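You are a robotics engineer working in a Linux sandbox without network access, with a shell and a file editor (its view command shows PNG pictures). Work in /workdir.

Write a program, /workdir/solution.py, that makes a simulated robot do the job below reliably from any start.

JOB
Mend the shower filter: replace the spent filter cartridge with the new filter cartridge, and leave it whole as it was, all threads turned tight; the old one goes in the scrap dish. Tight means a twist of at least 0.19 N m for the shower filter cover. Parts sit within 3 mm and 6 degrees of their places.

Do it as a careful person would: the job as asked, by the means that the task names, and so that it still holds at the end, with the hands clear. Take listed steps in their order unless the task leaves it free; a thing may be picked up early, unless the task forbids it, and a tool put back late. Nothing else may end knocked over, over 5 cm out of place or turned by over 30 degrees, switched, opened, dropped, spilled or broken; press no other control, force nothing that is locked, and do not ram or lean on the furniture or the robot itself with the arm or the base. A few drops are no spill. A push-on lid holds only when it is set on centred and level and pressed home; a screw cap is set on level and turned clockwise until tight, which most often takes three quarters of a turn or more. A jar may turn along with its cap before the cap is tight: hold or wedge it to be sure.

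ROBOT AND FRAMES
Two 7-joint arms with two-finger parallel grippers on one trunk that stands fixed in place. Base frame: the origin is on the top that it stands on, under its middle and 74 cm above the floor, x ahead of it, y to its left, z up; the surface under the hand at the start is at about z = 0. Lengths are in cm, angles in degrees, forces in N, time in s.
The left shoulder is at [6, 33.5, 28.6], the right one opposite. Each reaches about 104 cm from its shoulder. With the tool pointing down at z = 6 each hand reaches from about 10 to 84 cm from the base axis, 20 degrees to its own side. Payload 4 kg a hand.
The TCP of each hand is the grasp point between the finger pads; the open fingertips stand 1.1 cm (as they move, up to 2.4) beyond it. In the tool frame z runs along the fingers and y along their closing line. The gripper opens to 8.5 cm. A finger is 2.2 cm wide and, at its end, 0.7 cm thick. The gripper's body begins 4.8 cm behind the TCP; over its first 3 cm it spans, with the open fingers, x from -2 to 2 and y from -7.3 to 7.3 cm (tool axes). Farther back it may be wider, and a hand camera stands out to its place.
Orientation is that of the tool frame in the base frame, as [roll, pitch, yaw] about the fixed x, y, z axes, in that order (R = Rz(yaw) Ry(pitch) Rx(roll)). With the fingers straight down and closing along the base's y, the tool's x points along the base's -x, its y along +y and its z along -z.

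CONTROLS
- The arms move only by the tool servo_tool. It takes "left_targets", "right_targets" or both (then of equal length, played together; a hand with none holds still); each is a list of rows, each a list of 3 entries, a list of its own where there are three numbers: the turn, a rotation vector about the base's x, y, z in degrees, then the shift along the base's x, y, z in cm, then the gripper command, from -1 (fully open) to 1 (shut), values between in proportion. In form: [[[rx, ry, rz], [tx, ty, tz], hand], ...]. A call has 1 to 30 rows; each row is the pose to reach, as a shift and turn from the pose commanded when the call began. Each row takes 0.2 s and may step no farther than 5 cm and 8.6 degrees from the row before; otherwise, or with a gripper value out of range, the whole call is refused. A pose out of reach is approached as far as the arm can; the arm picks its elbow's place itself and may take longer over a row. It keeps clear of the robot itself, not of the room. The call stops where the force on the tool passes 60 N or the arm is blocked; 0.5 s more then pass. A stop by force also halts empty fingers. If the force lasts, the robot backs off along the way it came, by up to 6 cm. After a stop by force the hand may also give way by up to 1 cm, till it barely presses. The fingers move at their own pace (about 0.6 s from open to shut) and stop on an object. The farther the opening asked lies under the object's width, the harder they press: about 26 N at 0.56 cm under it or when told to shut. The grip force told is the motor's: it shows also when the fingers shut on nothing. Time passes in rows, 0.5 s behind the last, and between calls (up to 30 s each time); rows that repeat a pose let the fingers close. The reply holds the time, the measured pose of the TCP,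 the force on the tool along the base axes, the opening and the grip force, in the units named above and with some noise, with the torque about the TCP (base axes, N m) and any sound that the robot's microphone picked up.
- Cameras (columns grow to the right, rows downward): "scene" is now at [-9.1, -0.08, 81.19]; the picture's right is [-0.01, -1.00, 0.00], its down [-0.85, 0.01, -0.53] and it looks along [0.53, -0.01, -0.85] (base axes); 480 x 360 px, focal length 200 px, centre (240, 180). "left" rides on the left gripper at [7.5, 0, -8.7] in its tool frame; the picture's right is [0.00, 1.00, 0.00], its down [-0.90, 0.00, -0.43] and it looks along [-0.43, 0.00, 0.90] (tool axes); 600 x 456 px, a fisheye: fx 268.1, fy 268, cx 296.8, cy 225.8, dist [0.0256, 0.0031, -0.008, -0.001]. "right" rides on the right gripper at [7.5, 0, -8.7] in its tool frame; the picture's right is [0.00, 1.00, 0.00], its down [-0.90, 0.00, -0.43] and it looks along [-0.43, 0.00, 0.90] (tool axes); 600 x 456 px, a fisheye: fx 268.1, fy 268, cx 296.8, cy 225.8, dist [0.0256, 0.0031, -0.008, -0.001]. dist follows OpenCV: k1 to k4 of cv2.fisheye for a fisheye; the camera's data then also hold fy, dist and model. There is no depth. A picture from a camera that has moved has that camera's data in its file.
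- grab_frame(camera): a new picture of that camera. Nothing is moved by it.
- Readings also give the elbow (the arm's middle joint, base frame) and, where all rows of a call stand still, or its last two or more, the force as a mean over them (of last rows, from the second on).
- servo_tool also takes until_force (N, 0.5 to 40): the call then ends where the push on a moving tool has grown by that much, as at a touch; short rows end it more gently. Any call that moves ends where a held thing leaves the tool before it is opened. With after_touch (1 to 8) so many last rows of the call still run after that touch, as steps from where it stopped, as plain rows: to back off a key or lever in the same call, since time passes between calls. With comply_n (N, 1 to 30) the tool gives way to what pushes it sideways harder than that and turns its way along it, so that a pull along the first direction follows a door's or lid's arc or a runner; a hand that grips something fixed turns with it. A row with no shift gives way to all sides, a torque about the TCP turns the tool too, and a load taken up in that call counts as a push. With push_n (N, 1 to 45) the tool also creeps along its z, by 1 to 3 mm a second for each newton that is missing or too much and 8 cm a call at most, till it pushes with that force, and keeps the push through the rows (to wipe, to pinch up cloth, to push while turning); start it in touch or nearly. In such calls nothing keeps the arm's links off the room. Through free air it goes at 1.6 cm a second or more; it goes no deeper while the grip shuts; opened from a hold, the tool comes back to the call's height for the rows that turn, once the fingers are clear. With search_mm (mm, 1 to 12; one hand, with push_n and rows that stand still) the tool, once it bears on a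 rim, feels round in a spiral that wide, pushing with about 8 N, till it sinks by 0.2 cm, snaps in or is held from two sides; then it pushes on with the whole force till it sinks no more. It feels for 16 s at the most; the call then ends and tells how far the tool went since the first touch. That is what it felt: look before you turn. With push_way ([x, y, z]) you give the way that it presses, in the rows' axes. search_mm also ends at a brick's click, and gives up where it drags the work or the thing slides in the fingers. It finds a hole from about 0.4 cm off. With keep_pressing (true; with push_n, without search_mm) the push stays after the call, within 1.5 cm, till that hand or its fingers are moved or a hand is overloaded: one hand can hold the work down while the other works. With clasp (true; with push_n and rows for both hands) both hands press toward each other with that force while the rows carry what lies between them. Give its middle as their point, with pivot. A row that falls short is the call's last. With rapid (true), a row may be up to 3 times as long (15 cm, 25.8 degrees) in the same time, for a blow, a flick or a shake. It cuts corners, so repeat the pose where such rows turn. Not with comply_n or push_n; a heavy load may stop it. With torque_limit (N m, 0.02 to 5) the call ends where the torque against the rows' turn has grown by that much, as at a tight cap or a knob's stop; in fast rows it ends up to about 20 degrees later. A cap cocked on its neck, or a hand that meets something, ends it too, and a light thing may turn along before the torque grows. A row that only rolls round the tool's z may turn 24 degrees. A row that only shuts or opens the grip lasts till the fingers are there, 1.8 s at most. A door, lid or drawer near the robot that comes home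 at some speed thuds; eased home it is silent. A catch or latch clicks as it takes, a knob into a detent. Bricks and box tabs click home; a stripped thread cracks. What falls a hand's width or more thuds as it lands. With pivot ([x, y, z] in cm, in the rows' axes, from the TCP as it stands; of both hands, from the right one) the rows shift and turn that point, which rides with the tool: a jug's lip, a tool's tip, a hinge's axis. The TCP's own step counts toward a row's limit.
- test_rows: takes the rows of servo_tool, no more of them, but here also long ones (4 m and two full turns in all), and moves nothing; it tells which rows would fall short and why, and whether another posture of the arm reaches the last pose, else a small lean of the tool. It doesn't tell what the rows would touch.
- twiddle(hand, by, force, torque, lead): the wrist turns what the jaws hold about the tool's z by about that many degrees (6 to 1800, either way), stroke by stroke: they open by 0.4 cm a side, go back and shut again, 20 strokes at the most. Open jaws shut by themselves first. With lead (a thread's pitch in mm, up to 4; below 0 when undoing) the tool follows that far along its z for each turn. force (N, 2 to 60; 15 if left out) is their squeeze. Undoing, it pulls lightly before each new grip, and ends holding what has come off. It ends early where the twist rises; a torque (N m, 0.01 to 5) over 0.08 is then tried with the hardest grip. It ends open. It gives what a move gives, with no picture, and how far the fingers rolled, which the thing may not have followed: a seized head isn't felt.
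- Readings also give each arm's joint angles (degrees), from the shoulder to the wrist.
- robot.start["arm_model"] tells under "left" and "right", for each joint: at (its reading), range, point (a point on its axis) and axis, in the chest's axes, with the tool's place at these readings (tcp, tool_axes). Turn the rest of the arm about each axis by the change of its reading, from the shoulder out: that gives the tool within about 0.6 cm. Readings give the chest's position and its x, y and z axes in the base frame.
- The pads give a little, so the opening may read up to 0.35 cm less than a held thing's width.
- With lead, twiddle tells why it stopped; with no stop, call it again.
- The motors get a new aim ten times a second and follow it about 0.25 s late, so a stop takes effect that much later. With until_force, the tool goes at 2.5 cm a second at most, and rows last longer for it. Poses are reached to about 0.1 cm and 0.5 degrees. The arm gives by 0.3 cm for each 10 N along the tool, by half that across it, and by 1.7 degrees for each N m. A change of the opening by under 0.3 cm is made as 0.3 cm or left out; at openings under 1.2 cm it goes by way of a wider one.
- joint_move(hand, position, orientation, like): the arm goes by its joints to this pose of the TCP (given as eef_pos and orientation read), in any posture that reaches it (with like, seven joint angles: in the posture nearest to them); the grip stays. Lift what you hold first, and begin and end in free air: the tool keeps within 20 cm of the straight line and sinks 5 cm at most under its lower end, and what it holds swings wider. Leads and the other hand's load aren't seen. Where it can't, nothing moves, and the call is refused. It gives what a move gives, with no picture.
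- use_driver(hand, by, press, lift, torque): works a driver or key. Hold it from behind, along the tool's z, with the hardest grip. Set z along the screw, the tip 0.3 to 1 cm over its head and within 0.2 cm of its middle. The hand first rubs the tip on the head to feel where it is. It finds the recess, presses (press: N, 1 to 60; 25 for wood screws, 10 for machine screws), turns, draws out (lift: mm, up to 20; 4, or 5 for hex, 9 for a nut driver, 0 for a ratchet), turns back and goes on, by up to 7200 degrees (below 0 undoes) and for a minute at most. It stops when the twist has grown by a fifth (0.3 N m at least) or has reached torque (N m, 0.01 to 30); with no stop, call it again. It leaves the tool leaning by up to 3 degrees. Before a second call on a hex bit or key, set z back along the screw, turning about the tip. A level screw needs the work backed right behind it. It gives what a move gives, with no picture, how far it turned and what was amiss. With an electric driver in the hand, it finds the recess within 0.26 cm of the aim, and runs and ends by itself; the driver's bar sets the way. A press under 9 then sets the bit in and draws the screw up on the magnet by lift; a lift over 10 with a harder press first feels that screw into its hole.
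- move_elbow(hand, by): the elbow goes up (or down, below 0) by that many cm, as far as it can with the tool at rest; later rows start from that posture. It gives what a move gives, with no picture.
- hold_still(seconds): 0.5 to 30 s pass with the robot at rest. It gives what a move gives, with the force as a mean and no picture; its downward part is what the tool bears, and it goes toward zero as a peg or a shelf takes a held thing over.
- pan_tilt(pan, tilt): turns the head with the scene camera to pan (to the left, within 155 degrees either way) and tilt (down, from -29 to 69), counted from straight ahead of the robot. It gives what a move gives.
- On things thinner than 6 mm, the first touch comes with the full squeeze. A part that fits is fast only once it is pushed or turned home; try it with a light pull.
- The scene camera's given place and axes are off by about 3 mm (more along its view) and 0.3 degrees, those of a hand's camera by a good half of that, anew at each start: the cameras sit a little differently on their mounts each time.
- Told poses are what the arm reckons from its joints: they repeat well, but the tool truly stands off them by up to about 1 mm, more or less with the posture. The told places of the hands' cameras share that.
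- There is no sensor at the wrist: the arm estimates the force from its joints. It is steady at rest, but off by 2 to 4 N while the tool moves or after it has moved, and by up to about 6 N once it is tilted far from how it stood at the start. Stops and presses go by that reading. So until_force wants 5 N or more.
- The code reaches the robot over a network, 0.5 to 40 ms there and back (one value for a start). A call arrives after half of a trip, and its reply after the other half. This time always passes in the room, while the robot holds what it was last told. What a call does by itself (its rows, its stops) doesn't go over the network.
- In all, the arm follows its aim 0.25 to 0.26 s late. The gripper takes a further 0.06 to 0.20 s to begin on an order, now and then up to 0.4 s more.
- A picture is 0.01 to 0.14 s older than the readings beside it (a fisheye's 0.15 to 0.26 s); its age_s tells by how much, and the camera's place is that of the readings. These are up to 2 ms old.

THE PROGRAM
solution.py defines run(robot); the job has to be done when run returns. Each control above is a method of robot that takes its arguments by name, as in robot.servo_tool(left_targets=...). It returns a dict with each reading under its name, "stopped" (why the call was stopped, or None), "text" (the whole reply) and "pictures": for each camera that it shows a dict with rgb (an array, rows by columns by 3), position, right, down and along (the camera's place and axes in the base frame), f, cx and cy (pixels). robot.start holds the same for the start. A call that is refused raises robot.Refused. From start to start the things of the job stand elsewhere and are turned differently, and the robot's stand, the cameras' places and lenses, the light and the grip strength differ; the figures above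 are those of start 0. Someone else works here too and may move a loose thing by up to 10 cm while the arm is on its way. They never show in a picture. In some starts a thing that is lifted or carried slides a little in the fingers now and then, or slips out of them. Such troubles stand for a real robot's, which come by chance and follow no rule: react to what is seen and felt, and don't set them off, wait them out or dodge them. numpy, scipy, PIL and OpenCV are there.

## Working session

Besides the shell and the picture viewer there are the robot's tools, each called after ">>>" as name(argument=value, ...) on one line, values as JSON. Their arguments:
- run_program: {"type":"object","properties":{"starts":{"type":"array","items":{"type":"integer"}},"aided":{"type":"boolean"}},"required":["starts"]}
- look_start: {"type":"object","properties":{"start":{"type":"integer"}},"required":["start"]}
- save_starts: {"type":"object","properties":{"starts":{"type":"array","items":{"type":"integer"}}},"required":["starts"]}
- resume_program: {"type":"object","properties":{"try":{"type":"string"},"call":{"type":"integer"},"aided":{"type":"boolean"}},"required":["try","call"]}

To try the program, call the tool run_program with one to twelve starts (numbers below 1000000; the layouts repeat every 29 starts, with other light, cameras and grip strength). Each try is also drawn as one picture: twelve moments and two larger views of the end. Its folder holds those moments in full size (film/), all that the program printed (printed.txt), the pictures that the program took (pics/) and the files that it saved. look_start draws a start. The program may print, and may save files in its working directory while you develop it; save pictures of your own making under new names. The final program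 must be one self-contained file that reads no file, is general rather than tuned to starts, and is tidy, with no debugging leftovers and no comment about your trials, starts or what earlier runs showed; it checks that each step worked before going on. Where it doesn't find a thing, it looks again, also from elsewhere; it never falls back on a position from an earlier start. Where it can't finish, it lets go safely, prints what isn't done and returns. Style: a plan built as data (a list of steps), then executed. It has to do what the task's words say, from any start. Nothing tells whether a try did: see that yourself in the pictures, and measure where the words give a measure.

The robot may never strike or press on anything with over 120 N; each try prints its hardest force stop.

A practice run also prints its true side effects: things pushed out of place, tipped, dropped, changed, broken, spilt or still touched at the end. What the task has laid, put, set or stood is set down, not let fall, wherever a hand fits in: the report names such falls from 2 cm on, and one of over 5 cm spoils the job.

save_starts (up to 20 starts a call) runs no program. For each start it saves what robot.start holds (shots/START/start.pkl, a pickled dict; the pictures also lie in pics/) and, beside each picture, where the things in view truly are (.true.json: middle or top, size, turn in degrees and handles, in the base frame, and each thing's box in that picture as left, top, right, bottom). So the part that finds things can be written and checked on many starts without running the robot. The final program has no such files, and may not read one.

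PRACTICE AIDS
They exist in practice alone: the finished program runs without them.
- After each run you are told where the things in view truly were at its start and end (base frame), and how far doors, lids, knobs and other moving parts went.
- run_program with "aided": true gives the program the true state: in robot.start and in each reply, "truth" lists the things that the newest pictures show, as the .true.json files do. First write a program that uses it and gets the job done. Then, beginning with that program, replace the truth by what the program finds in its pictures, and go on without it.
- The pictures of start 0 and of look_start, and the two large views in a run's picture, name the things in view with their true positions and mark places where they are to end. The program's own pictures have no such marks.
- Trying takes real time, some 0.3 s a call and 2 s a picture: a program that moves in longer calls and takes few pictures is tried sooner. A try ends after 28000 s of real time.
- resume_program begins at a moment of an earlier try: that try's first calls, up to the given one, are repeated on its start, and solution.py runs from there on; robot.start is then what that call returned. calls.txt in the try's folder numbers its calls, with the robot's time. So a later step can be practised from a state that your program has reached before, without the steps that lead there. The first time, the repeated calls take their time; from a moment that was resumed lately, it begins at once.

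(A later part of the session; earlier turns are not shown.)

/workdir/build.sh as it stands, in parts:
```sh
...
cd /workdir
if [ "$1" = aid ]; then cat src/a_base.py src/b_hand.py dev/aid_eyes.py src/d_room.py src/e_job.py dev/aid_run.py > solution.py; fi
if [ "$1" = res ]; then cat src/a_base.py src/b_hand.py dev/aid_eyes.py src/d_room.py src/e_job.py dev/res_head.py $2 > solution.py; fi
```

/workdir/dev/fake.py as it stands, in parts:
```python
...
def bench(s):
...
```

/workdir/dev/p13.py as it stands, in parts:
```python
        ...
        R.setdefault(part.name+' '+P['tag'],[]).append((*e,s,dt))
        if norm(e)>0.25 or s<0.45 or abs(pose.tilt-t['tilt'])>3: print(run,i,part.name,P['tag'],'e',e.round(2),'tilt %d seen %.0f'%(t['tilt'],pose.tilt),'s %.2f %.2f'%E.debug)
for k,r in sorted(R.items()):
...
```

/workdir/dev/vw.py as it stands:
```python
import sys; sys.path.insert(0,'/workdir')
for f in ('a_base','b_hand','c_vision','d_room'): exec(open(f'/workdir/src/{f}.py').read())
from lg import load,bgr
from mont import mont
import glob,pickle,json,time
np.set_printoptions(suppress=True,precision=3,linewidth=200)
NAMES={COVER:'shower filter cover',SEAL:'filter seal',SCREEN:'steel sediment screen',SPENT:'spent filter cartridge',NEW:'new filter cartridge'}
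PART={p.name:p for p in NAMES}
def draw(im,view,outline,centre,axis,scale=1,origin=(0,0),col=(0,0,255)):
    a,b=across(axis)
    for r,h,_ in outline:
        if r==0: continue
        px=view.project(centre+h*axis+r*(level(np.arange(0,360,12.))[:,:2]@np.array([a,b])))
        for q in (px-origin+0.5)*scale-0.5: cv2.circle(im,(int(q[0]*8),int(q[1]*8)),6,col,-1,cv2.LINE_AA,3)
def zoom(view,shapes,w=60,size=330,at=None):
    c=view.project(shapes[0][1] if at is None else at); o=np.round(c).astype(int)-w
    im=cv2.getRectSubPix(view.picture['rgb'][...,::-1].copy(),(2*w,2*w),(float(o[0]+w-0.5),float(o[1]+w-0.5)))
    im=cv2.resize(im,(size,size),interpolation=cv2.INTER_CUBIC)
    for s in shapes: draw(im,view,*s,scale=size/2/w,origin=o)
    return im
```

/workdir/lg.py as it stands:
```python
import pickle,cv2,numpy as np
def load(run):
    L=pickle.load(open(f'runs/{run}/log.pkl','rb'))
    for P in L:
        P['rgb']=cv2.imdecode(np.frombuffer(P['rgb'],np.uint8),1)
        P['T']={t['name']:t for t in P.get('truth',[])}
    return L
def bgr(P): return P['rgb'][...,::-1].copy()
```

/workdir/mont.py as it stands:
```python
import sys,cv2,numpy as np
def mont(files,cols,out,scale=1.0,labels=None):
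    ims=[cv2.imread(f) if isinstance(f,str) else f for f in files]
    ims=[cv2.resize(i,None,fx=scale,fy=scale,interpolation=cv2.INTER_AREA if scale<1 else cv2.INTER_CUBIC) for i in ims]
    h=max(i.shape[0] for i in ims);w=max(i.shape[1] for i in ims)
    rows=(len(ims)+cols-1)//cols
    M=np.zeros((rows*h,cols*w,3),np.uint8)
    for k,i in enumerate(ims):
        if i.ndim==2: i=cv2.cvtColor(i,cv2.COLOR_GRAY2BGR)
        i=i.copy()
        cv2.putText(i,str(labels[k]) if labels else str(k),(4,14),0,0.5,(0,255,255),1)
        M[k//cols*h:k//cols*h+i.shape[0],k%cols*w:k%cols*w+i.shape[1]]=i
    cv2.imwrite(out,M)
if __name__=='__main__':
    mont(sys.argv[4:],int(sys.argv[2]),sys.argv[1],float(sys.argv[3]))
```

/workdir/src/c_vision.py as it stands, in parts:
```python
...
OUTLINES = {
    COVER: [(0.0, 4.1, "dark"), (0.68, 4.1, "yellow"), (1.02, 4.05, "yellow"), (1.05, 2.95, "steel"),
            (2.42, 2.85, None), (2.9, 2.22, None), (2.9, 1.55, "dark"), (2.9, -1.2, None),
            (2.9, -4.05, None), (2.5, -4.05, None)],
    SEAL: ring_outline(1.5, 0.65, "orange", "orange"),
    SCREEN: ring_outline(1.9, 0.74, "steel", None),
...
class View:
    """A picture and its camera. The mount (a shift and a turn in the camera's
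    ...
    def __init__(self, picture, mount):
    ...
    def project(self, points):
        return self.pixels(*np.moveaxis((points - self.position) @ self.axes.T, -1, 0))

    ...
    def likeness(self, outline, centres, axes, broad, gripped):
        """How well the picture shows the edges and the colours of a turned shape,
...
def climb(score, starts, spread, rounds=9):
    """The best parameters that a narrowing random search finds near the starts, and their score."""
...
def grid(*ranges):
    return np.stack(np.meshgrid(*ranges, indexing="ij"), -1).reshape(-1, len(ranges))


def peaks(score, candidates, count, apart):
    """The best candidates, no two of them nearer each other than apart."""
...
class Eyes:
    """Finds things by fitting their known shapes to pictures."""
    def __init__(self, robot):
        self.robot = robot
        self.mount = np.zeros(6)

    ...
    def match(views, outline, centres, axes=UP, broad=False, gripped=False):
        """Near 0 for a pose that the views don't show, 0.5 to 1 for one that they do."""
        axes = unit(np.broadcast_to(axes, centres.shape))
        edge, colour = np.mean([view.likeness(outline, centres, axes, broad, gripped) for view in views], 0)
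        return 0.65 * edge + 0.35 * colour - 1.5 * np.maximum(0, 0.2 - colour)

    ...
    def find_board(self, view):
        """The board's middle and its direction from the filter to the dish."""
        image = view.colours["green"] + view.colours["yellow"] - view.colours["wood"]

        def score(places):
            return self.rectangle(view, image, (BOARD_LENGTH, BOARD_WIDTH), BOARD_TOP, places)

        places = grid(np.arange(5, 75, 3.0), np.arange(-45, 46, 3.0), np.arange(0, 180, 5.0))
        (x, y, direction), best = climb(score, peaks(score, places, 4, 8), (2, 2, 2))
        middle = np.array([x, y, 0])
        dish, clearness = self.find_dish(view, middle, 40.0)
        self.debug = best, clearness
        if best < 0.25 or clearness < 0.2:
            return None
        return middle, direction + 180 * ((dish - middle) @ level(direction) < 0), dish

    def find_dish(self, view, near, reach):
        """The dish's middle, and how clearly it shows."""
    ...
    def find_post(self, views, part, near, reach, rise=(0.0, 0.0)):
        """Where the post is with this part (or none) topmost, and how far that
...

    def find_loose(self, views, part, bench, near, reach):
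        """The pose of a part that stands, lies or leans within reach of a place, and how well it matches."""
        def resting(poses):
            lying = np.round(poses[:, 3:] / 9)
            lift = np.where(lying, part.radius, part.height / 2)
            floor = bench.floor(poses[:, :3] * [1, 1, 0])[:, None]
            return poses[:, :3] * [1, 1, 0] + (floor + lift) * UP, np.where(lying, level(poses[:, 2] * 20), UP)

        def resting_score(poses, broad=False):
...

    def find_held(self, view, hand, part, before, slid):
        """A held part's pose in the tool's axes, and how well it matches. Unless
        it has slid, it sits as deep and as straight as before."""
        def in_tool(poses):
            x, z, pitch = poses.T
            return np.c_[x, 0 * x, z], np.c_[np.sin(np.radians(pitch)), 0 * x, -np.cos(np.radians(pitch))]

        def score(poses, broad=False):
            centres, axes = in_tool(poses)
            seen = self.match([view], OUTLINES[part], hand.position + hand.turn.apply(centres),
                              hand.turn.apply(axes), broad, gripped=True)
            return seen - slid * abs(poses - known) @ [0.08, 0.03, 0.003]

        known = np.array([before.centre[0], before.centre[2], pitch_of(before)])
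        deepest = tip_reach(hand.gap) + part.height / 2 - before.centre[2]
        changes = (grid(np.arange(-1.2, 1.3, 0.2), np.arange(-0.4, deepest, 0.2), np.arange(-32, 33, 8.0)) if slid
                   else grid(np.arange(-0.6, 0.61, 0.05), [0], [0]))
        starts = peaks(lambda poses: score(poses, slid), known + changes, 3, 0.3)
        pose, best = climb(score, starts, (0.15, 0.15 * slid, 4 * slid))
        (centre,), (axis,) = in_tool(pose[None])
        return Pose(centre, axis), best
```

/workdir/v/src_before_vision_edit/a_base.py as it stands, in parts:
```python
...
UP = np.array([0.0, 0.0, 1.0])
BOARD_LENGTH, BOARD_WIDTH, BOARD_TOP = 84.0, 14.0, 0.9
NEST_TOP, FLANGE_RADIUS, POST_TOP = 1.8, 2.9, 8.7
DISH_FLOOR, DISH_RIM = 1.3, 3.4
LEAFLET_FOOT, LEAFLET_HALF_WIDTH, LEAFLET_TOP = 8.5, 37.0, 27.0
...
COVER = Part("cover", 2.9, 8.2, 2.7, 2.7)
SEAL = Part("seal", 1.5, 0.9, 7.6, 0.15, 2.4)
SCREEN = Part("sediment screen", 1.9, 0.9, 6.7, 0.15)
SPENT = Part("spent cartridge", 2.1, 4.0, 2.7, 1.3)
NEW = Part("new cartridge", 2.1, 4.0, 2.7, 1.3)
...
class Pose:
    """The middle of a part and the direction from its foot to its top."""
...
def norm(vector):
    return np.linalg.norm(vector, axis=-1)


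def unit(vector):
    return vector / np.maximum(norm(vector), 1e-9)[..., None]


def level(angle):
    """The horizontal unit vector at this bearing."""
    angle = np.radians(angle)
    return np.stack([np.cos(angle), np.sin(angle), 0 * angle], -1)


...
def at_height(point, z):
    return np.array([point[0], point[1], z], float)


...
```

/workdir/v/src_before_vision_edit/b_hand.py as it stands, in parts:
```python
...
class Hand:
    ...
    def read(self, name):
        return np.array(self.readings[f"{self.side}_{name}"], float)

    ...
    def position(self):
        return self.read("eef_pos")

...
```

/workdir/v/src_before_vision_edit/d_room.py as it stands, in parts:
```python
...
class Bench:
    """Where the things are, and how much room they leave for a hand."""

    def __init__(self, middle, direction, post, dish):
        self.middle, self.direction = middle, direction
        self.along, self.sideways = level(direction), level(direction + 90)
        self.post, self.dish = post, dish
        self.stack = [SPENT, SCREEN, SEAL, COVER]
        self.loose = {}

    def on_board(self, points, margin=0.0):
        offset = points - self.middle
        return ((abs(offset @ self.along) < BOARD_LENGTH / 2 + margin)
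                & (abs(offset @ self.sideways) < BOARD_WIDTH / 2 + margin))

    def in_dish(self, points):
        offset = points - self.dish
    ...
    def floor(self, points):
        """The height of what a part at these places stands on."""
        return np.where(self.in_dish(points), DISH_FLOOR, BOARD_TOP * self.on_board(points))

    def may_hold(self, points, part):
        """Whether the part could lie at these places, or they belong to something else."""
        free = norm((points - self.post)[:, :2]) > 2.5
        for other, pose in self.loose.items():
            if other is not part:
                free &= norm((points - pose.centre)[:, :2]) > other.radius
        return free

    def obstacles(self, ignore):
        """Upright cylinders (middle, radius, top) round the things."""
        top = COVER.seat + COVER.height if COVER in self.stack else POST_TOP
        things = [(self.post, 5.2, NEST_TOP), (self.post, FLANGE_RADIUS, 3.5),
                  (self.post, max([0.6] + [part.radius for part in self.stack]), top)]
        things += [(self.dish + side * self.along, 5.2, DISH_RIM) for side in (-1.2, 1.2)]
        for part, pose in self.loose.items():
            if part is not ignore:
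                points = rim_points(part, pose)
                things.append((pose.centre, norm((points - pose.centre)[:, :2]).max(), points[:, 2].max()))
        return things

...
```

```bash
cd /workdir && cat > dev/p14.py <<'EOF'
exec(open('/workdir/dev/vw.py').read())
M=pickle.load(open('v/mounts.pkl','rb')); E=Eyes(None); R={}
def bench_of(L):
    T={}
    for P in L[::-1]: T.update(P['T'])
    g=lambda n:at_height(T[n]['centre'],0)
    return Bench(g('shower filter work board'),T['shower filter work board']['yaw'],g('shower filter base'),g('scrap dish'))
runs=list(M)[int(sys.argv[1])::2]
add=lambda k,v:R.setdefault(k,[]).append(v)
for run in runs:
    L=load(run); E.mount=M[run]; B=bench_of(L)
    for i,P in enumerate(L):
        v=None
        if P['tag'] in('find','withdraw') or i==0:
            v=View(P,E.mount)
            B.loose={p:Pose(np.array(P['T'][n]['centre']),UP) for p,n in NAMES.items() if n in P['T'] and p.name not in P['stack']}
            for part in NAMES:
                if part.name in P['stack']:
                    pose,s=E.find_loose([v],part,B,P['tcp'],45)
                    o=pose.centre-B.middle
                    add('false '+part.name,s)
                    if s>0.42: print('FP',run,i,part.name,'%.2f'%s,'u %.0f v %.0f z %.1f tilt %.0f'%(o@B.along,o@B.sideways,o[2],pose.tilt),'post dist %.0f'%norm((pose.centre-B.post)[:2]))
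        if P['tag']=='discard' or (P['tag']=='set_down' and 'dish' in P['step']) or P['tag']=='find':
            v=v or View(P,E.mount); d,s=E.find_dish(v,B.dish+[1,1,0],12); add('dish err '+P['tag'],norm(d-B.dish)); add('dish s '+P['tag'],s)
            add('dish false',E.find_dish(v,B.dish-18*B.along,6)[1])
        if P['held']=='cover' and P['tag']=='fit' and norm((P['tcp']-B.post)[:2])<1 and P['tcp'][2]>15:
            v=View(P,E.mount); f=lambda c:E.find_post([v],None,c,0.3)[2]
            g=lambda c:E.match([v],OUTLINES[SPENT if 'spent cartridge' in P['stack'] else NEW],(c+4.7*UP)[None])[0]
            h=lambda c:E.match([v],COLLAR,c[None])[0]
            add('stay',[f(B.post),g(B.post),h(B.post)])
            side=level(P['rpy'][2]+90); add('gone',[max(k(B.post+9*side),k(B.post-9*side)) for k in (f,g,h)])
        if P['tag']=='pull_off' and not P['held'] or P['tag'] in('press_home',) or (P['tag']=='fit' and not P['held']):
            v=View(P,E.mount); st=[PART[n] for n in P['stack']]; b=np.array(P['T']['shower filter base']['centre'])*[1,1,0]
            top=st[-1]; below=st[-2] if len(st)>1 else None
            nxt={SPENT:SCREEN,NEW:SCREEN,SCREEN:SEAL,SEAL:COVER}[top]
            sc=lambda p,r:E.find_post([v],p,b,0.3,(0,POST_TOP-p.seat) if r else (0,0))[2]
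            add('on %s/%s'%(top.name,below and below.name),sc(top,1)-sc(below,0)); add('off %s/%s'%(nxt.name,top.name),sc(nxt,1)-sc(top,0)); add('post '+top.name,sc(top,0))
for k,r in sorted(R.items()): print(k,len(r),np.percentile(r,[0,10,50,90,100],axis=0).T.round(2).tolist())
if sys.argv[1]=='0':
    L=load('025_start22'); B=bench_of(L); E.mount=M.get('025_start22',np.zeros(6))
    for P in L[-2:]:
        pose,s=E.find_loose([View(P,E.mount)],COVER,B,P['tcp'],45); print(P['tcp'],pose,s,P['T'][NAMES[COVER]])
EOF
export OMP_NUM_THREADS=1 OPENBLAS_NUM_THREADS=1; (python3 dev/p14.py 0 > v/o0.txt 2>&1 &  python3 dev/p14.py 1 > v/o1.txt 2>&1; wait); cat v/o0.txt v/o1.txt | cut -c1-260
```

```text
FP 029_start1 0 sediment screen 0.52 u -37 v -7 z 2.8 tilt 90 post dist 20
FP 029_start1 0 spent cartridge 0.51 u 7 v -32 z 1.8 tilt 47 post dist 39
FP 029_start1 5 sediment screen 0.58 u 33 v 23 z 1.9 tilt 90 post dist 57
FP 029_start1 5 spent cartridge 0.52 u 13 v 17 z 2.4 tilt 80 post dist 36
FP 029_start14 0 sediment screen 0.59 u -37 v -6 z 2.8 tilt 90 post dist 19
FP 029_start14 5 sediment screen 0.58 u -34 v -6 z 2.8 tilt 90 post dist 17
FP 029_start14 45 sediment screen 0.65 u -49 v -28 z 1.9 tilt 90 post dist 41
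FP 029_start14 45 new cartridge 0.56 u 8 v 30 z 2.5 tilt 76 post dist 42
FP 029_start14 61 sediment screen 0.71 u -16 v 11 z 1.9 tilt 90 post dist 14
FP 029_start14 61 new cartridge 0.51 u -20 v -1 z 3.0 tilt 90 post dist 3
FP 029_start16 0 cover 0.51 u -1 v 22 z 4.7 tilt 19 post dist 30
FP 029_start16 0 sediment screen 0.62 u -19 v -5 z 2.8 tilt 90 post dist 3
FP 029_start16 5 cover 0.55 u -7 v 21 z 4.7 tilt 18 post dist 26
FP 029_start16 5 sediment screen 0.67 u -10 v 24 z 0.7 tilt 54 post dist 27
FP 029_start16 42 sediment screen 0.58 u -34 v -6 z 2.8 tilt 90 post dist 17
FP 029_start16 42 new cartridge 0.59 u -22 v 15 z 2.0 tilt 73 post dist 18
FP 029_start16 58 sediment screen 0.64 u -32 v -7 z 2.8 tilt 90 post dist 14
FP 029_start16 58 new cartridge 0.61 u -14 v 20 z 2.1 tilt 90 post dist 23
FP 029_start20 0 cover 0.54 u 9 v 22 z 4.9 tilt 17 post dist 37
FP 029_start20 0 sediment screen 0.64 u 25 v 25 z 0.3 tilt 72 post dist 50
FP 029_start20 5 cover 0.50 u 8 v 23 z 5.0 tilt 16 post dist 36
FP 029_start20 5 sediment screen 0.62 u 1 v 42 z 1.9 tilt 90 post dist 49
FP 029_start20 56 sediment screen 0.72 u -7 v -11 z 1.9 tilt 90 post dist 14
FP 029_start20 56 new cartridge 0.56 u -9 v 18 z 3.8 tilt 78 post dist 22
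FP 029_start24 0 sediment screen 0.57 u -37 v -7 z 1.9 tilt 90 post dist 20
FP 029_start24 5 sediment screen 0.56 u 35 v 25 z 1.9 tilt 90 post dist 60
FP 029_start24 56 cover 0.50 u -1 v 19 z 4.8 tilt 20 post dist 27
FP 029_start24 56 sediment screen 0.65 u -15 v -18 z 1.9 tilt 90 post dist 16
FP 029_start24 56 new cartridge 0.51 u -2 v 25 z 2.1 tilt 90 post dist 31
FP 029_start8 0 cover 0.56 u -2 v 18 z 4.9 tilt 17 post dist 26
FP 029_start8 0 sediment screen 0.57 u 14 v 21 z 1.9 tilt 90 post dist 40
FP 029_start8 5 cover 0.59 u -4 v 17 z 5.4 tilt 11 post dist 24
FP 029_start8 5 sediment screen 0.63 u -20 v 19 z 1.7 tilt 15 post dist 22
FP 025_start5 0 cover 0.56 u 6 v 20 z 4.4 tilt 16 post dist 33
FP 025_start5 0 sediment screen 0.62 u 22 v 22 z 1.9 tilt 90 post dist 47
FP 025_start5 5 cover 0.48 u 4 v 21 z 4.1 tilt 0 post dist 32
FP 025_start5 5 sediment screen 0.59 u -12 v 23 z 0.5 tilt 0 post dist 26
FP 025_start22 0 cover 0.49 u 5 v 14 z 4.7 tilt 29 post dist 28
FP 025_start22 0 sediment screen 0.56 u -36 v -6 z 2.8 tilt 90 post dist 18
FP 025_start22 5 cover 0.57 u -10 v 20 z 4.8 tilt 15 post dist 23
FP 025_start22 5 sediment screen 0.60 u 2 v 19 z 1.9 tilt 90 post dist 29
FP 025_start22 8 seal 0.81 u -18 v -2 z 4.0 tilt 12 post dist 0
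FP 025_start22 8 sediment screen 0.62 u -17 v 0 z 2.8 tilt 90 post dist 3
dish err discard 6 [0.46, 0.5, 0.61, 0.71, 0.72]
dish err find 11 [0.55, 0.68, 1.15, 1.83, 3.72]
dish err set_down 6 [0.13, 0.24, 0.46, 0.49, 0.52]
dish false 23 [0.08, 0.08, 0.12, 0.15, 0.3]
dish s discard 6 [0.66, 0.71, 0.76, 0.8, 0.83]
dish s find 11 [0.2, 0.25, 0.72, 0.76, 0.82]
dish s set_down 6 [0.7, 0.74, 0.79, 0.81, 0.82]
false cover 20 [0.29, 0.32, 0.48, 0.56, 0.59]
false new cartridge 6 [0.51, 0.51, 0.56, 0.6, 0.61]
false seal 21 [0.07, 0.08, 0.13, 0.29, 0.81]
false sediment screen 23 [0.52, 0.56, 0.62, 0.66, 0.72]
false spent cartridge 17 [0.28, 0.3, 0.39, 0.45, 0.52]
gone 4 [[-0.13, -0.04, 0.17, 0.21, 0.22], [-0.26, -0.24, -0.16, -0.09, -0.07], [-0.11, -0.09, 0.04, 0.15, 0.16]]
off cover/seal 21 [-0.82, -0.73, -0.65, -0.51, -0.44]
off seal/sediment screen 24 [-0.82, -0.77, -0.74, -0.65, -0.63]
off sediment screen/new cartridge 12 [-0.71, -0.63, -0.49, -0.41, -0.41]
off sediment screen/spent cartridge 12 [-0.39, -0.37, -0.29, -0.25, -0.19]
on new cartridge/None 12 [0.07, 0.07, 0.11, 0.17, 0.21]
on seal/sediment screen 21 [0.37, 0.38, 0.44, 0.52, 0.53]
on sediment screen/new cartridge 12 [0.17, 0.2, 0.27, 0.35, 0.4]
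on sediment screen/spent cartridge 12 [0.01, 0.02, 0.11, 0.43, 0.46]
on spent cartridge/None 12 [0.05, 0.08, 0.1, 0.16, 0.18]
post new cartridge 12 [0.76, 0.77, 0.79, 0.81, 0.81]
post seal 21 [0.75, 0.76, 0.83, 0.88, 0.89]
post sediment screen 24 [0.63, 0.65, 0.71, 0.77, 0.78]
post spent cartridge 12 [0.68, 0.7, 0.76, 0.79, 0.81]
stay 4 [[0.29, 0.3, 0.3, 0.39, 0.42], [0.06, 0.06, 0.1, 0.13, 0.14], [0.35, 0.35, 0.36, 0.38, 0.39]]
[ 24.34 -20.71  17.98] Pose(centre=array([ 29.103, -33.088,   2.9  ]), axis=array([ 0.999, -0.034, -0.   ])) 0.35769596725470876 {'name': 'shower filter cover', 'centre': [20.4, -42.9, 2.9], 'size': [5.8, 5.8, 8.2], 'yaw': -7.0, 'tilt': 89, 'foot_top_z': [-0.6
[ 24.46 -20.73  22.  ] Pose(centre=array([-2.553,  5.973,  3.278]), axis=array([-0.04 ,  0.914,  0.404])) 0.3825844455178516 {'name': 'shower filter cover', 'centre': [20.4, -42.9, 2.9], 'size': [5.8, 5.8, 8.2], 'yaw': -7.0, 'tilt': 89, 'foot_top_z': [-0.6, 6.
FP 029_start13 0 sediment screen 0.58 u -37 v -6 z 2.8 tilt 90 post dist 19
FP 029_start13 5 cover 0.52 u 10 v 18 z 3.7 tilt 21 post dist 35
FP 029_start13 5 sediment screen 0.57 u 27 v 20 z 1.9 tilt 90 post dist 50
FP 029_start13 8 sediment screen 0.58 u -20 v 0 z 2.8 tilt 90 post dist 4
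FP 029_start15 0 cover 0.46 u -5 v 26 z 4.1 tilt 0 post dist 32
FP 029_start15 0 sediment screen 0.59 u -39 v -37 z 1.9 tilt 90 post dist 40
FP 029_start15 0 spent cartridge 0.49 u -41 v -36 z 3.0 tilt 89 post dist 41
FP 029_start15 5 sediment screen 0.54 u 2 v 17 z 1.9 tilt 90 post dist 28
FP 029_start15 5 spent cartridge 0.43 u 13 v -33 z 2.5 tilt 39 post dist 44
FP 029_start15 53 cover 0.62 u -7 v 24 z 5.1 tilt 20 post dist 28
FP 029_start15 53 sediment screen 0.61 u 3 v -31 z 1.9 tilt 90 post dist 36
FP 029_start15 53 new cartridge 0.66 u -25 v 28 z 3.3 tilt 75 post dist 31
FP 029_start2 0 sediment screen 0.58 u -36 v -7 z 2.8 tilt 90 post dist 19
FP 029_start2 5 cover 0.52 u 7 v 22 z 3.9 tilt 18 post dist 34
FP 029_start2 5 sediment screen 0.60 u 22 v 24 z 1.9 tilt 90 post dist 48
FP 029_start23 0 cover 0.51 u 2 v 16 z 5.5 tilt 29 post dist 27
FP 029_start23 0 sediment screen 0.61 u 3 v 24 z 1.9 tilt 90 post dist 34
FP 029_start23 5 cover 0.55 u -14 v 22 z 4.8 tilt 10 post dist 24
FP 029_start23 5 sediment screen 0.60 u -1 v 22 z 1.9 tilt 90 post dist 30
FP 029_start23 53 cover 0.53 u -10 v 21 z 3.4 tilt 21 post dist 25
FP 029_start23 53 sediment screen 0.59 u -47 v -25 z 1.9 tilt 90 post dist 37
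FP 029_start23 53 new cartridge 0.65 u -21 v 19 z 2.1 tilt 90 post dist 21
FP 029_start4 0 sediment screen 0.61 u -35 v -6 z 2.8 tilt 90 post dist 17
FP 029_start4 0 spent cartridge 0.50 u -60 v -6 z 2.1 tilt 90 post dist 43
FP 029_start4 5 cover 0.48 u 5 v 13 z 5.6 tilt 19 post dist 28
FP 029_start4 5 sediment screen 0.63 u 4 v 18 z 1.9 tilt 90 post dist 30
FP 029_start4 5 spent cartridge 0.43 u 21 v 39 z 2.0 tilt 15 post dist 56
FP 029_start4 39 sediment screen 0.58 u 3 v 17 z 1.9 tilt 90 post dist 28
FP 029_start4 39 new cartridge 0.55 u 0 v 20 z 2.1 tilt 90 post dist 29
FP 029_start9 0 sediment screen 0.57 u -36 v -7 z 2.8 tilt 90 post dist 18
FP 029_start9 0 spent cartridge 0.43 u 7 v -32 z 2.1 tilt 45 post dist 38
FP 029_start9 5 cover 0.55 u -4 v 22 z 4.8 tilt 20 post dist 28
FP 029_start9 5 sediment screen 0.61 u 22 v 33 z 1.9 tilt 90 post dist 53
FP 029_start9 5 spent cartridge 0.43 u -12 v -32 z 2.5 tilt 42 post dist 31
FP 029_start9 53 cover 0.53 u -2 v 22 z 4.3 tilt 17 post dist 29
FP 029_start9 53 sediment screen 0.62 u -14 v -18 z 1.9 tilt 90 post dist 16
FP 029_start9 53 new cartridge 0.61 u 3 v 20 z 3.3 tilt 72 post dist 31
FP 025_start6 0 cover 0.46 u 5 v 7 z 5.1 tilt 89 post dist 25
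FP 025_start6 0 sediment screen 0.55 u -4 v 28 z 0.5 tilt 0 post dist 33
FP 025_start6 5 cover 0.59 u 4 v 23 z 5.4 tilt 16 post dist 33
FP 025_start6 5 sediment screen 0.65 u -14 v 26 z 1.2 tilt 27 post dist 29
dish err discard 6 [0.29, 0.34, 0.49, 0.66, 0.69]
dish err find 9 [0.86, 0.96, 1.09, 5.98, 17.8]
dish err set_down 6 [0.09, 0.2, 0.35, 0.51, 0.57]
dish false 21 [0.08, 0.09, 0.13, 0.23, 0.24]
dish s discard 6 [0.84, 0.85, 0.9, 0.93, 0.93]
dish s find 9 [0.14, 0.18, 0.65, 0.72, 0.74]
dish s set_down 6 [0.7, 0.7, 0.75, 0.79, 0.81]
false cover 17 [0.3, 0.31, 0.51, 0.57, 0.62]
false new cartridge 4 [0.55, 0.57, 0.63, 0.66, 0.66]
false seal 18 [0.08, 0.09, 0.14, 0.24, 0.31]
false sediment screen 19 [0.54, 0.56, 0.59, 0.62, 0.65]
false spent cartridge 15 [0.3, 0.31, 0.4, 0.46, 0.5]
gone 3 [[-0.05, -0.02, 0.09, 0.18, 0.2], [-0.23, -0.21, -0.13, -0.08, -0.07], [-0.04, -0.0, 0.15, 0.16, 0.16]]
off cover/seal 21 [-0.9, -0.82, -0.67, -0.59, 0.73]
off seal/sediment screen 24 [-0.89, -0.83, -0.77, -0.72, -0.67]
off sediment screen/new cartridge 12 [-0.69, -0.52, -0.43, -0.34, -0.33]
off sediment screen/spent cartridge 12 [-0.52, -0.42, -0.38, -0.32, -0.3]
on new cartridge/None 12 [0.02, 0.03, 0.13, 0.2, 0.24]
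on seal/sediment screen 21 [-0.28, 0.4, 0.51, 0.57, 0.58]
on sediment screen/new cartridge 12 [0.16, 0.18, 0.22, 0.42, 0.43]
on sediment screen/spent cartridge 12 [0.03, 0.04, 0.23, 0.33, 0.41]
on spent cartridge/None 12 [0.03, 0.04, 0.07, 0.11, 0.14]
post new cartridge 12 [0.64, 0.67, 0.78, 0.81, 0.83]
post seal 21 [-0.05, 0.76, 0.89, 0.92, 0.92]
post sediment screen 24 [0.68, 0.7, 0.73, 0.78, 0.81]
post spent cartridge 12 [0.76, 0.77, 0.79, 0.81, 0.82]
stay 3 [[0.32, 0.32, 0.32, 0.32, 0.32], [0.09, 0.09, 0.11, 0.11, 0.11], [0.33, 0.34, 0.37, 0.5, 0.53]]
```

```bash
cd /workdir && cat > dev/p15.py <<'EOF'
exec(open('/workdir/dev/vw.py').read())
M=pickle.load(open('v/mounts.pkl','rb')); E=Eyes(None)
L=load('025_start22'); ims=[]
for P in L[-2:]:
    v=View(P,M['025_start22']); t=P['T'][NAMES[COVER]]; c=np.array(t['centre']); print(v.project(c))
    im=bgr(P); ims.append(im)
    for sgn in (0,90,180,270):
        a=level(t['yaw']+sgn); print(sgn,v.likeness(OUTLINES[COVER],c[None],a[None],False,False))
for run,i in (('029_start14',61),('029_start20',56),('029_start1',0),('029_start9',53)):
    ims.append(bgr(load(run)[i]))
mont(ims,3,'v/m.png')
EOF
python3 dev/p15.py
```

```text
[312.275 347.61 ]
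0 (array([0.021]), array([0.153]))
90 (array([0.464]), array([0.182]))
180 (array([0.132]), array([0.151]))
270 (array([0.211]), array([0.328]))
[339.727 322.04 ]
0 (array([0.096]), array([0.123]))
90 (array([0.502]), array([0.195]))
180 (array([0.203]), array([0.13]))
270 (array([0.171]), array([0.3]))
```

View /workdir/v/m.png

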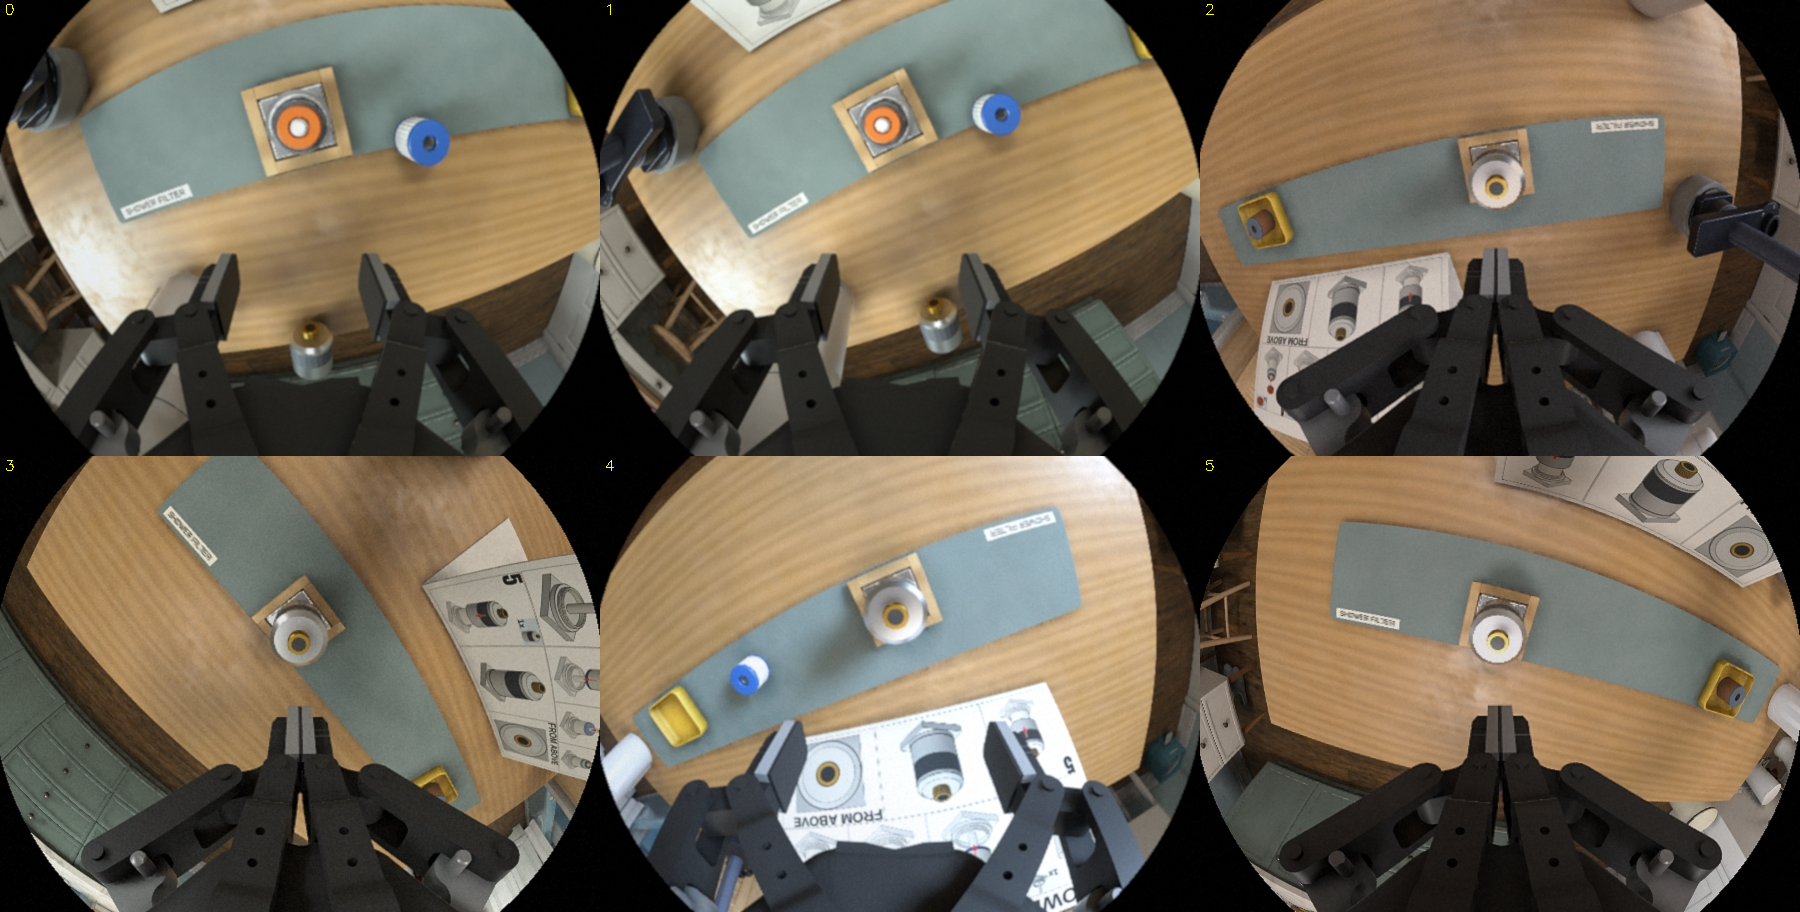

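```bash
cd /workdir && python3 - <<'EOF'
s=open('src/c_vision.py').read()
i=s.index('    def find_loose'); j=s.index('    def find_held')
s=s[:i]+'''    def find_loose(self, views, part, bench, near, reach, wrong=()):
        """The pose of a part that stands, lies or leans within reach of a place
        (and away from the wrong places), and how well it matches."""
        def score(centres, axes, broad=False):
            on_edge = (part.height < part.radius) * (1 - abs(unit(axes)[:, 2]))
            return self.match(views, OUTLINES[part], centres, axes, broad) - 0.25 * on_edge

        def resting(poses):
            x, y, turn, lying = poses.T
            spots = np.c_[x, y, 0 * x]
            spots[:, 2] = bench.floor(spots) + np.where(lying, part.radius, part.height / 2)
            return spots, np.where(lying[:, None], level(20 * turn), UP)

        def free_score(poses):
            sunk = np.maximum(0, min(part.radius, part.height / 2) - 0.2 - poses[:, 2])
            return score(poses[:, :3], poses[:, 3:]) - sunk

        spacing = views[0].position[2] / 50
        spots = at_height(near, 2.0) + grid(*[np.arange(-reach, reach, spacing)] * 2, [0])
        column, row = views[0].project(spots).T
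        usable = (abs(column - 300) < 260) & (abs(row - 140) < 130) & bench.may_hold(spots, part)
        for place in wrong:
            usable &= norm((spots - place)[:, :2]) > 3
        if not usable.any():
            return None, 0.0
        turns = [(0, 0)] + [(angle / 20, 2) for angle in range(0, 360 if part is COVER else 180, 15)]
        poses = np.c_[np.repeat(spots[usable, :2], len(turns), 0), np.tile(turns, (usable.sum(), 1))]
        starts = peaks(lambda poses: score(*resting(poses), True), poses, 10, 1.5)
        pose, best = climb(lambda poses: score(*resting(poses)), starts, (spacing / 2, spacing / 2, 0.4, 0))
        centres, axes = resting(np.array([pose] * 3 + starts[:3]))
        pose, free = climb(free_score, np.c_[centres, 2 * axes], [0.4] * 6, 12)
        if free < best + 0.06 or not bench.may_hold(pose[None, :3], part)[0]:
            return Pose(centres[0], axes[0]), best
        return Pose(pose[:3], unit(pose[3:]) * (-1 if part is not COVER and pose[5] < 0 else 1)), free

'''+s[j:]
s=s.replace('''        self.debug = best, clearness
        if best < 0.25 or clearness < 0.2:''','''        if min(best, clearness) < 0.15:''')
open('src/c_vision.py','w').write(s)

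s=open('src/d_room.py').read()
s=s.replace('''    def __init__(self, middle, direction, post, dish):
        self.middle, self.direction = middle, direction
        self.along, self.sideways = level(direction), level(direction + 90)
        self.post, self.dish = post, dish
''','''    def __init__(self, middle, direction, dish, shoulders):
        self.middle, self.direction, self.dish, self.shoulders = middle, direction, dish, shoulders
        self.along, self.sideways = level(direction), level(direction + 90)
        self.post = self.place(*NEST_ON_BOARD)
''')
s=s.replace('''    def on_board(self''','''    def place(self, along, sideways):
        return self.middle + along * self.along + sideways * self.sideways

    def on_board(self''')
s=s.replace('''    def may_hold(self, points, part):
        """Whether the part could lie at these places, or they belong to something else."""
        free = norm((points - self.post)[:, :2]) > 2.5
''','''    def leaflet(self, points, reach=0.0):
        """A height that the leaflet stays under within reach of these places."""
        offset = points - self.middle
        height = np.clip(2 * (offset @ self.sideways + reach - LEAFLET_FOOT), 0, LEAFLET_TOP)
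        return height * (abs(offset @ self.along) < LEAFLET_HALF_WIDTH + reach)

    def may_hold(self, points, part):
        """Whether the part could lie at these places, or they belong to something else."""
        free = (norm((points - self.post)[:, :2]) > 2.5) & (self.leaflet(points) < 6)
''')
s=s.replace('''        offset = points - self.middle
        leaflet = np.clip(2 * (offset @ self.sideways + reach - LEAFLET_FOOT), 0, LEAFLET_TOP)
        ground = np.maximum(leaflet * (abs(offset @ self.along) < LEAFLET_HALF_WIDTH + reach),
                            BOARD_TOP * self.on_board(points, reach))
''','''        ground = np.maximum(self.leaflet(points, reach), BOARD_TOP * self.on_board(points, reach))
''')
s=s.replace('''        for part, pose in self.loose.items():
            if part is not ignore:
                points''','''        things += [(mount, 6.5, 28.0) for mount in (np.zeros(3), *self.shoulders)]
        for part, pose in self.loose.items():
            if part is not ignore:
                points''')
open('src/d_room.py','w').write(s)
s=open('src/a_base.py').read()
s=s.replace('NEST_TOP, FLANGE_RADIUS','NEST_ON_BOARD = (-18.0, -2.4)\nNEST_TOP, FLANGE_RADIUS')
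open('src/a_base.py','w').write(s)
EOF
cat >> dev/vw.py <<'EOF'
def bench_of(L):
    T={}
    for P in L[::-1]: T.update(P['T'])
    g=lambda n:at_height(T[n]['centre'],0)
    B=Bench(g('shower filter work board'),T['shower filter work board']['yaw'],g('scrap dish'),[np.array([6,33.5,28.6]),np.array([6,-33.5,28.6])]); B.post=g('shower filter base'); return B
EOF
python3 - <<'EOF'
import re
for f in ('p13','p14'):
    s=open(f'/workdir/dev/{f}.py').read()
    s=re.sub(r'def bench_of.*?\nruns','runs',s,flags=re.S).replace("'s %.2f %.2f'%E.debug","'s %.2f'%s")
    open(f'/workdir/dev/{f}.py','w').write(s)
EOF
export OMP_NUM_THREADS=1 OPENBLAS_NUM_THREADS=1; (python3 dev/p14.py 0 > v/o0.txt 2>&1 &  python3 dev/p14.py 1 > v/o1.txt 2>&1; wait); cat v/o0.txt v/o1.txt | grep "^FP\|^false\|Error" | cut -c1-120
python3 - <<'EOF'
import json,glob,numpy as np
R=[]
for n in range(29):
    T={}
    for f in glob.glob(f'/workdir/shots/{n}/**/*.true.json',recursive=True):
        d=json.load(open(f)); 
        for t in (d if isinstance(d,list) else d.get('things',d.get('truth',[]))): T[t['name']]=t
    b=T['shower filter work board']; a=np.radians(b['yaw']); u=np.array([np.cos(a),np.sin(a)]); v=np.array([-u[1],u[0]])
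    r=[]
    for k in ('shower filter base','shower filter leaflet'):
        if k in T: o=np.subtract(T[k]['centre'][:2],b['centre'][:2]); r+=[round(o@u,1),round(o@v,1)]
    if 'shower filter leaflet' in T: r+=T['shower filter leaflet']['size']+[T['shower filter leaflet']['yaw']-b['yaw']]
    print(n,[float(x) for x in r],end='; ')
EOF
```

```text
FP 029_start1 0 spent cartridge 0.51 u 7 v -32 z 1.8 tilt 47 post dist 39
FP 029_start1 5 cover 0.45 u 23 v 2 z 5.3 tilt 90 post dist 41
FP 029_start14 45 sediment screen 0.55 u -15 v -4 z 1.4 tilt 0 post dist 3
FP 029_start14 45 new cartridge 0.49 u -5 v 11 z 2.1 tilt 90 post dist 18
FP 029_start14 61 sediment screen 0.46 u -16 v 11 z 1.9 tilt 90 post dist 14
FP 029_start14 61 new cartridge 0.51 u -20 v -1 z 3.0 tilt 90 post dist 3
FP 029_start16 0 sediment screen 0.42 u -32 v -36 z 0.5 tilt 0 post dist 37
FP 029_start16 42 sediment screen 0.56 u -23 v -4 z 1.4 tilt 0 post dist 5
FP 029_start16 42 new cartridge 0.42 u 41 v -19 z 2.1 tilt 90 post dist 61
FP 029_start16 58 sediment screen 0.43 u -21 v -4 z 1.4 tilt 0 post dist 3
FP 029_start16 58 new cartridge 0.44 u -29 v -19 z 2.1 tilt 90 post dist 20
FP 029_start20 56 sediment screen 0.47 u -6 v -12 z 1.9 tilt 90 post dist 15
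FP 029_start20 56 new cartridge 0.47 u -37 v -5 z 2.0 tilt 75 post dist 19
FP 029_start24 5 cover 0.45 u 23 v 4 z 5.0 tilt 89 post dist 42
FP 029_start24 5 sediment screen 0.45 u -21 v -5 z 1.1 tilt 24 post dist 3
FP 029_start24 56 sediment screen 0.52 u 28 v -2 z 1.8 tilt 0 post dist 46
FP 029_start24 56 new cartridge 0.45 u 22 v 5 z 3.0 tilt 90 post dist 40
FP 025_start22 5 spent cartridge 0.42 u -12 v -33 z 2.9 tilt 44 post dist 32
false cover 20 [0.28, 0.29, 0.35, 0.41, 0.45]
false new cartridge 6 [0.42, 0.43, 0.46, 0.5, 0.51]
false seal 21 [-0.09, -0.08, 0.06, 0.26, 0.29]
false sediment screen 23 [0.3, 0.34, 0.4, 0.51, 0.56]
false spent cartridge 17 [0.17, 0.3, 0.39, 0.42, 0.51]
FP 029_start13 0 sediment screen 0.44 u -9 v 11 z 0.5 tilt 0 post dist 16
FP 029_start13 5 cover 0.43 u 22 v 5 z 3.8 tilt 90 post dist 40
FP 029_start13 8 spent cartridge 0.48 u -16 v -32 z 1.9 tilt 43 post dist 30
FP 029_start15 0 cover 0.45 u 6 v 6 z 5.5 tilt 88 post dist 26
FP 029_start15 0 spent cartridge 0.48 u -41 v -37 z 2.1 tilt 90 post dist 41
FP 029_start15 5 sediment screen 0.66 u 39 v -25 z 1.6 tilt 45 post dist 62
FP 029_start15 5 spent cartridge 0.43 u 13 v -33 z 2.5 tilt 39 post dist 44
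FP 029_start15 53 sediment screen 0.50 u 3 v -27 z 0.5 tilt 0 post dist 32
FP 029_start15 53 new cartridge 0.43 u -19 v -0 z 3.0 tilt 90 post dist 2
FP 029_start2 0 sediment screen 0.43 u -37 v -6 z 2.8 tilt 67 post dist 19
FP 029_start2 5 cover 0.43 u 22 v 5 z 3.8 tilt 90 post dist 41
FP 029_start23 5 spent cartridge 0.43 u -11 v -36 z 2.6 tilt 41 post dist 34
FP 029_start23 53 new cartridge 0.54 u -5 v -8 z 2.1 tilt 90 post dist 15
FP 029_start4 0 sediment screen 0.45 u -36 v -6 z 2.7 tilt 69 post dist 19
FP 029_start4 0 spent cartridge 0.50 u -60 v -6 z 2.1 tilt 90 post dist 43
FP 029_start4 5 sediment screen 0.56 u 7 v 11 z 2.2 tilt 66 post dist 28
FP 029_start4 5 spent cartridge 0.51 u -18 v -33 z 1.9 tilt 43 post dist 30
FP 029_start4 39 new cartridge 0.48 u -40 v 28 z 2.1 tilt 90 post dist 38
FP 029_start9 0 spent cartridge 0.43 u 7 v -32 z 2.1 tilt 45 post dist 38
FP 029_start9 53 new cartridge 0.45 u -20 v -4 z 3.0 tilt 90 post dist 3
FP 025_start6 0 cover 0.46 u 5 v 7 z 5.1 tilt 89 post dist 25
FP 025_start6 5 sediment screen 0.44 u 31 v -16 z 0.5 tilt 0 post dist 51
FP 025_start6 5 spent cartridge 0.45 u 12 v -33 z 1.8 tilt 42 post dist 43
false cover 17 [0.3, 0.31, 0.36, 0.44, 0.46]
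false new cartridge 4 [0.43, 0.44, 0.47, 0.52, 0.54]
false seal 18 [-0.06, 0.02, 0.09, 0.24, 0.31]
false sediment screen 19 [0.23, 0.37, 0.41, 0.51, 0.66]
false spent cartridge 15 [0.31, 0.35, 0.43, 0.49, 0.51]
0 [-18.0, -2.4, -6.0, 22.6, 42.0, 19.3, 26.5, -10.0]; 1 [-18.0, -2.4, -11.8, 22.8, 42.0, 19.3, 26.5, -8.0]; 2 [-18.0, -2.4, 6.8, 23.2, 42.0, 19.3, 26.5, 7.0]; 3 [-18.0, -2.4, 2.9, 25.8, 42.0, 19.3, 26.5, 10.0]; 4 [-18.0, -2.4, -6.3, 20.7, 42.0, 19.3, 26.5, 0.0]; 5 [-18.0, -2.4, 4.9, 21.5, 42.0, 19.3, 26.5, 1.0]; 6 [-18.0, -2.4, 6.9, 25.7, 42.0, 19.3, 26.5, 0.0]; 7 [-18.0, -2.4, -9.1, 20.6, 42.0, 19.3, 26.5, 1.0]; 8 [-18.0, -2.4, -1.3, 20.3, 42.0, 19.3, 26.5, 4.0]; 9 [-18.0, -2.4, -2.0, 24.7, 42.0, 19.3, 26.5, 1.0]; 10 [-18.0, -2.4, 4.5, 23.0, 42.0, 19.3, 26.5, -13.0]; 11 [-18.0, -2.4, -3.0, 20.4, 42.0, 19.3, 26.5, 5.0]; 12 [-18.0, -2.4, -7.7, 26.1, 42.0, 19.3, 26.5, 8.0]; 13 [-18.0, -2.4, 9.7, 20.3, 42.0, 19.3, 26.5, 3.0]; 14 [-18.0, -2.4, 11.8, 20.2, 42.0, 19.3, 26.5, 3.0]; 15 [-18.0, -2.4, -3.7, 26.0, 42.0, 19.3, 26.5, -15.0]; 16 [-18.0, -2.4, -1.7, 23.2, 42.0, 19.3, 26.5, 2.0]; 17 [-18.0, -2.4, 4.1, 25.1, 42.0, 19.3, 26.5, 1.0]; 18 [-18.0, -2.4, -1.4, 21.8, 42.0, 19.3, 26.5, 9.0]; 19 [-18.0, -2.4, 11.0, 22.1, 42.0, 19.3, 26.5, 10.0]; 20 [-18.0, -2.4, 8.6, 24.2, 42.0, 19.3, 26.5, 2.0]; 21 [-18.0, -2.4, 1.1, 24.7, 42.0, 19.3, 26.5, -9.0]; 22 [-18.0, -2.4, -6.3, 21.5, 42.0, 19.3, 26.5, -4.0]; 23 [-18.0, -2.4, -10.1, 23.0, 42.0, 19.3, 26.5, 4.0]; 24 [-18.0, -2.4, -13.5, 23.4, 42.0, 19.3, 26.5, 9.0]; 25 [-18.0, -2.4, 1.6, 22.8, 42.0, 19.3, 26.5, -10.0]; 26 [-18.0, -2.4, 1.8, 25.1, 42.0, 19.3, 26.5, 11.0]; 27 [-18.0, -2.4, 5.6, 25.3, 42.0, 19.3, 26.5, -11.0]; 28 [-18.0, -2.4, 5.9, 20.3, 42.0, 19.3, 26.5, 5.0]; 
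```

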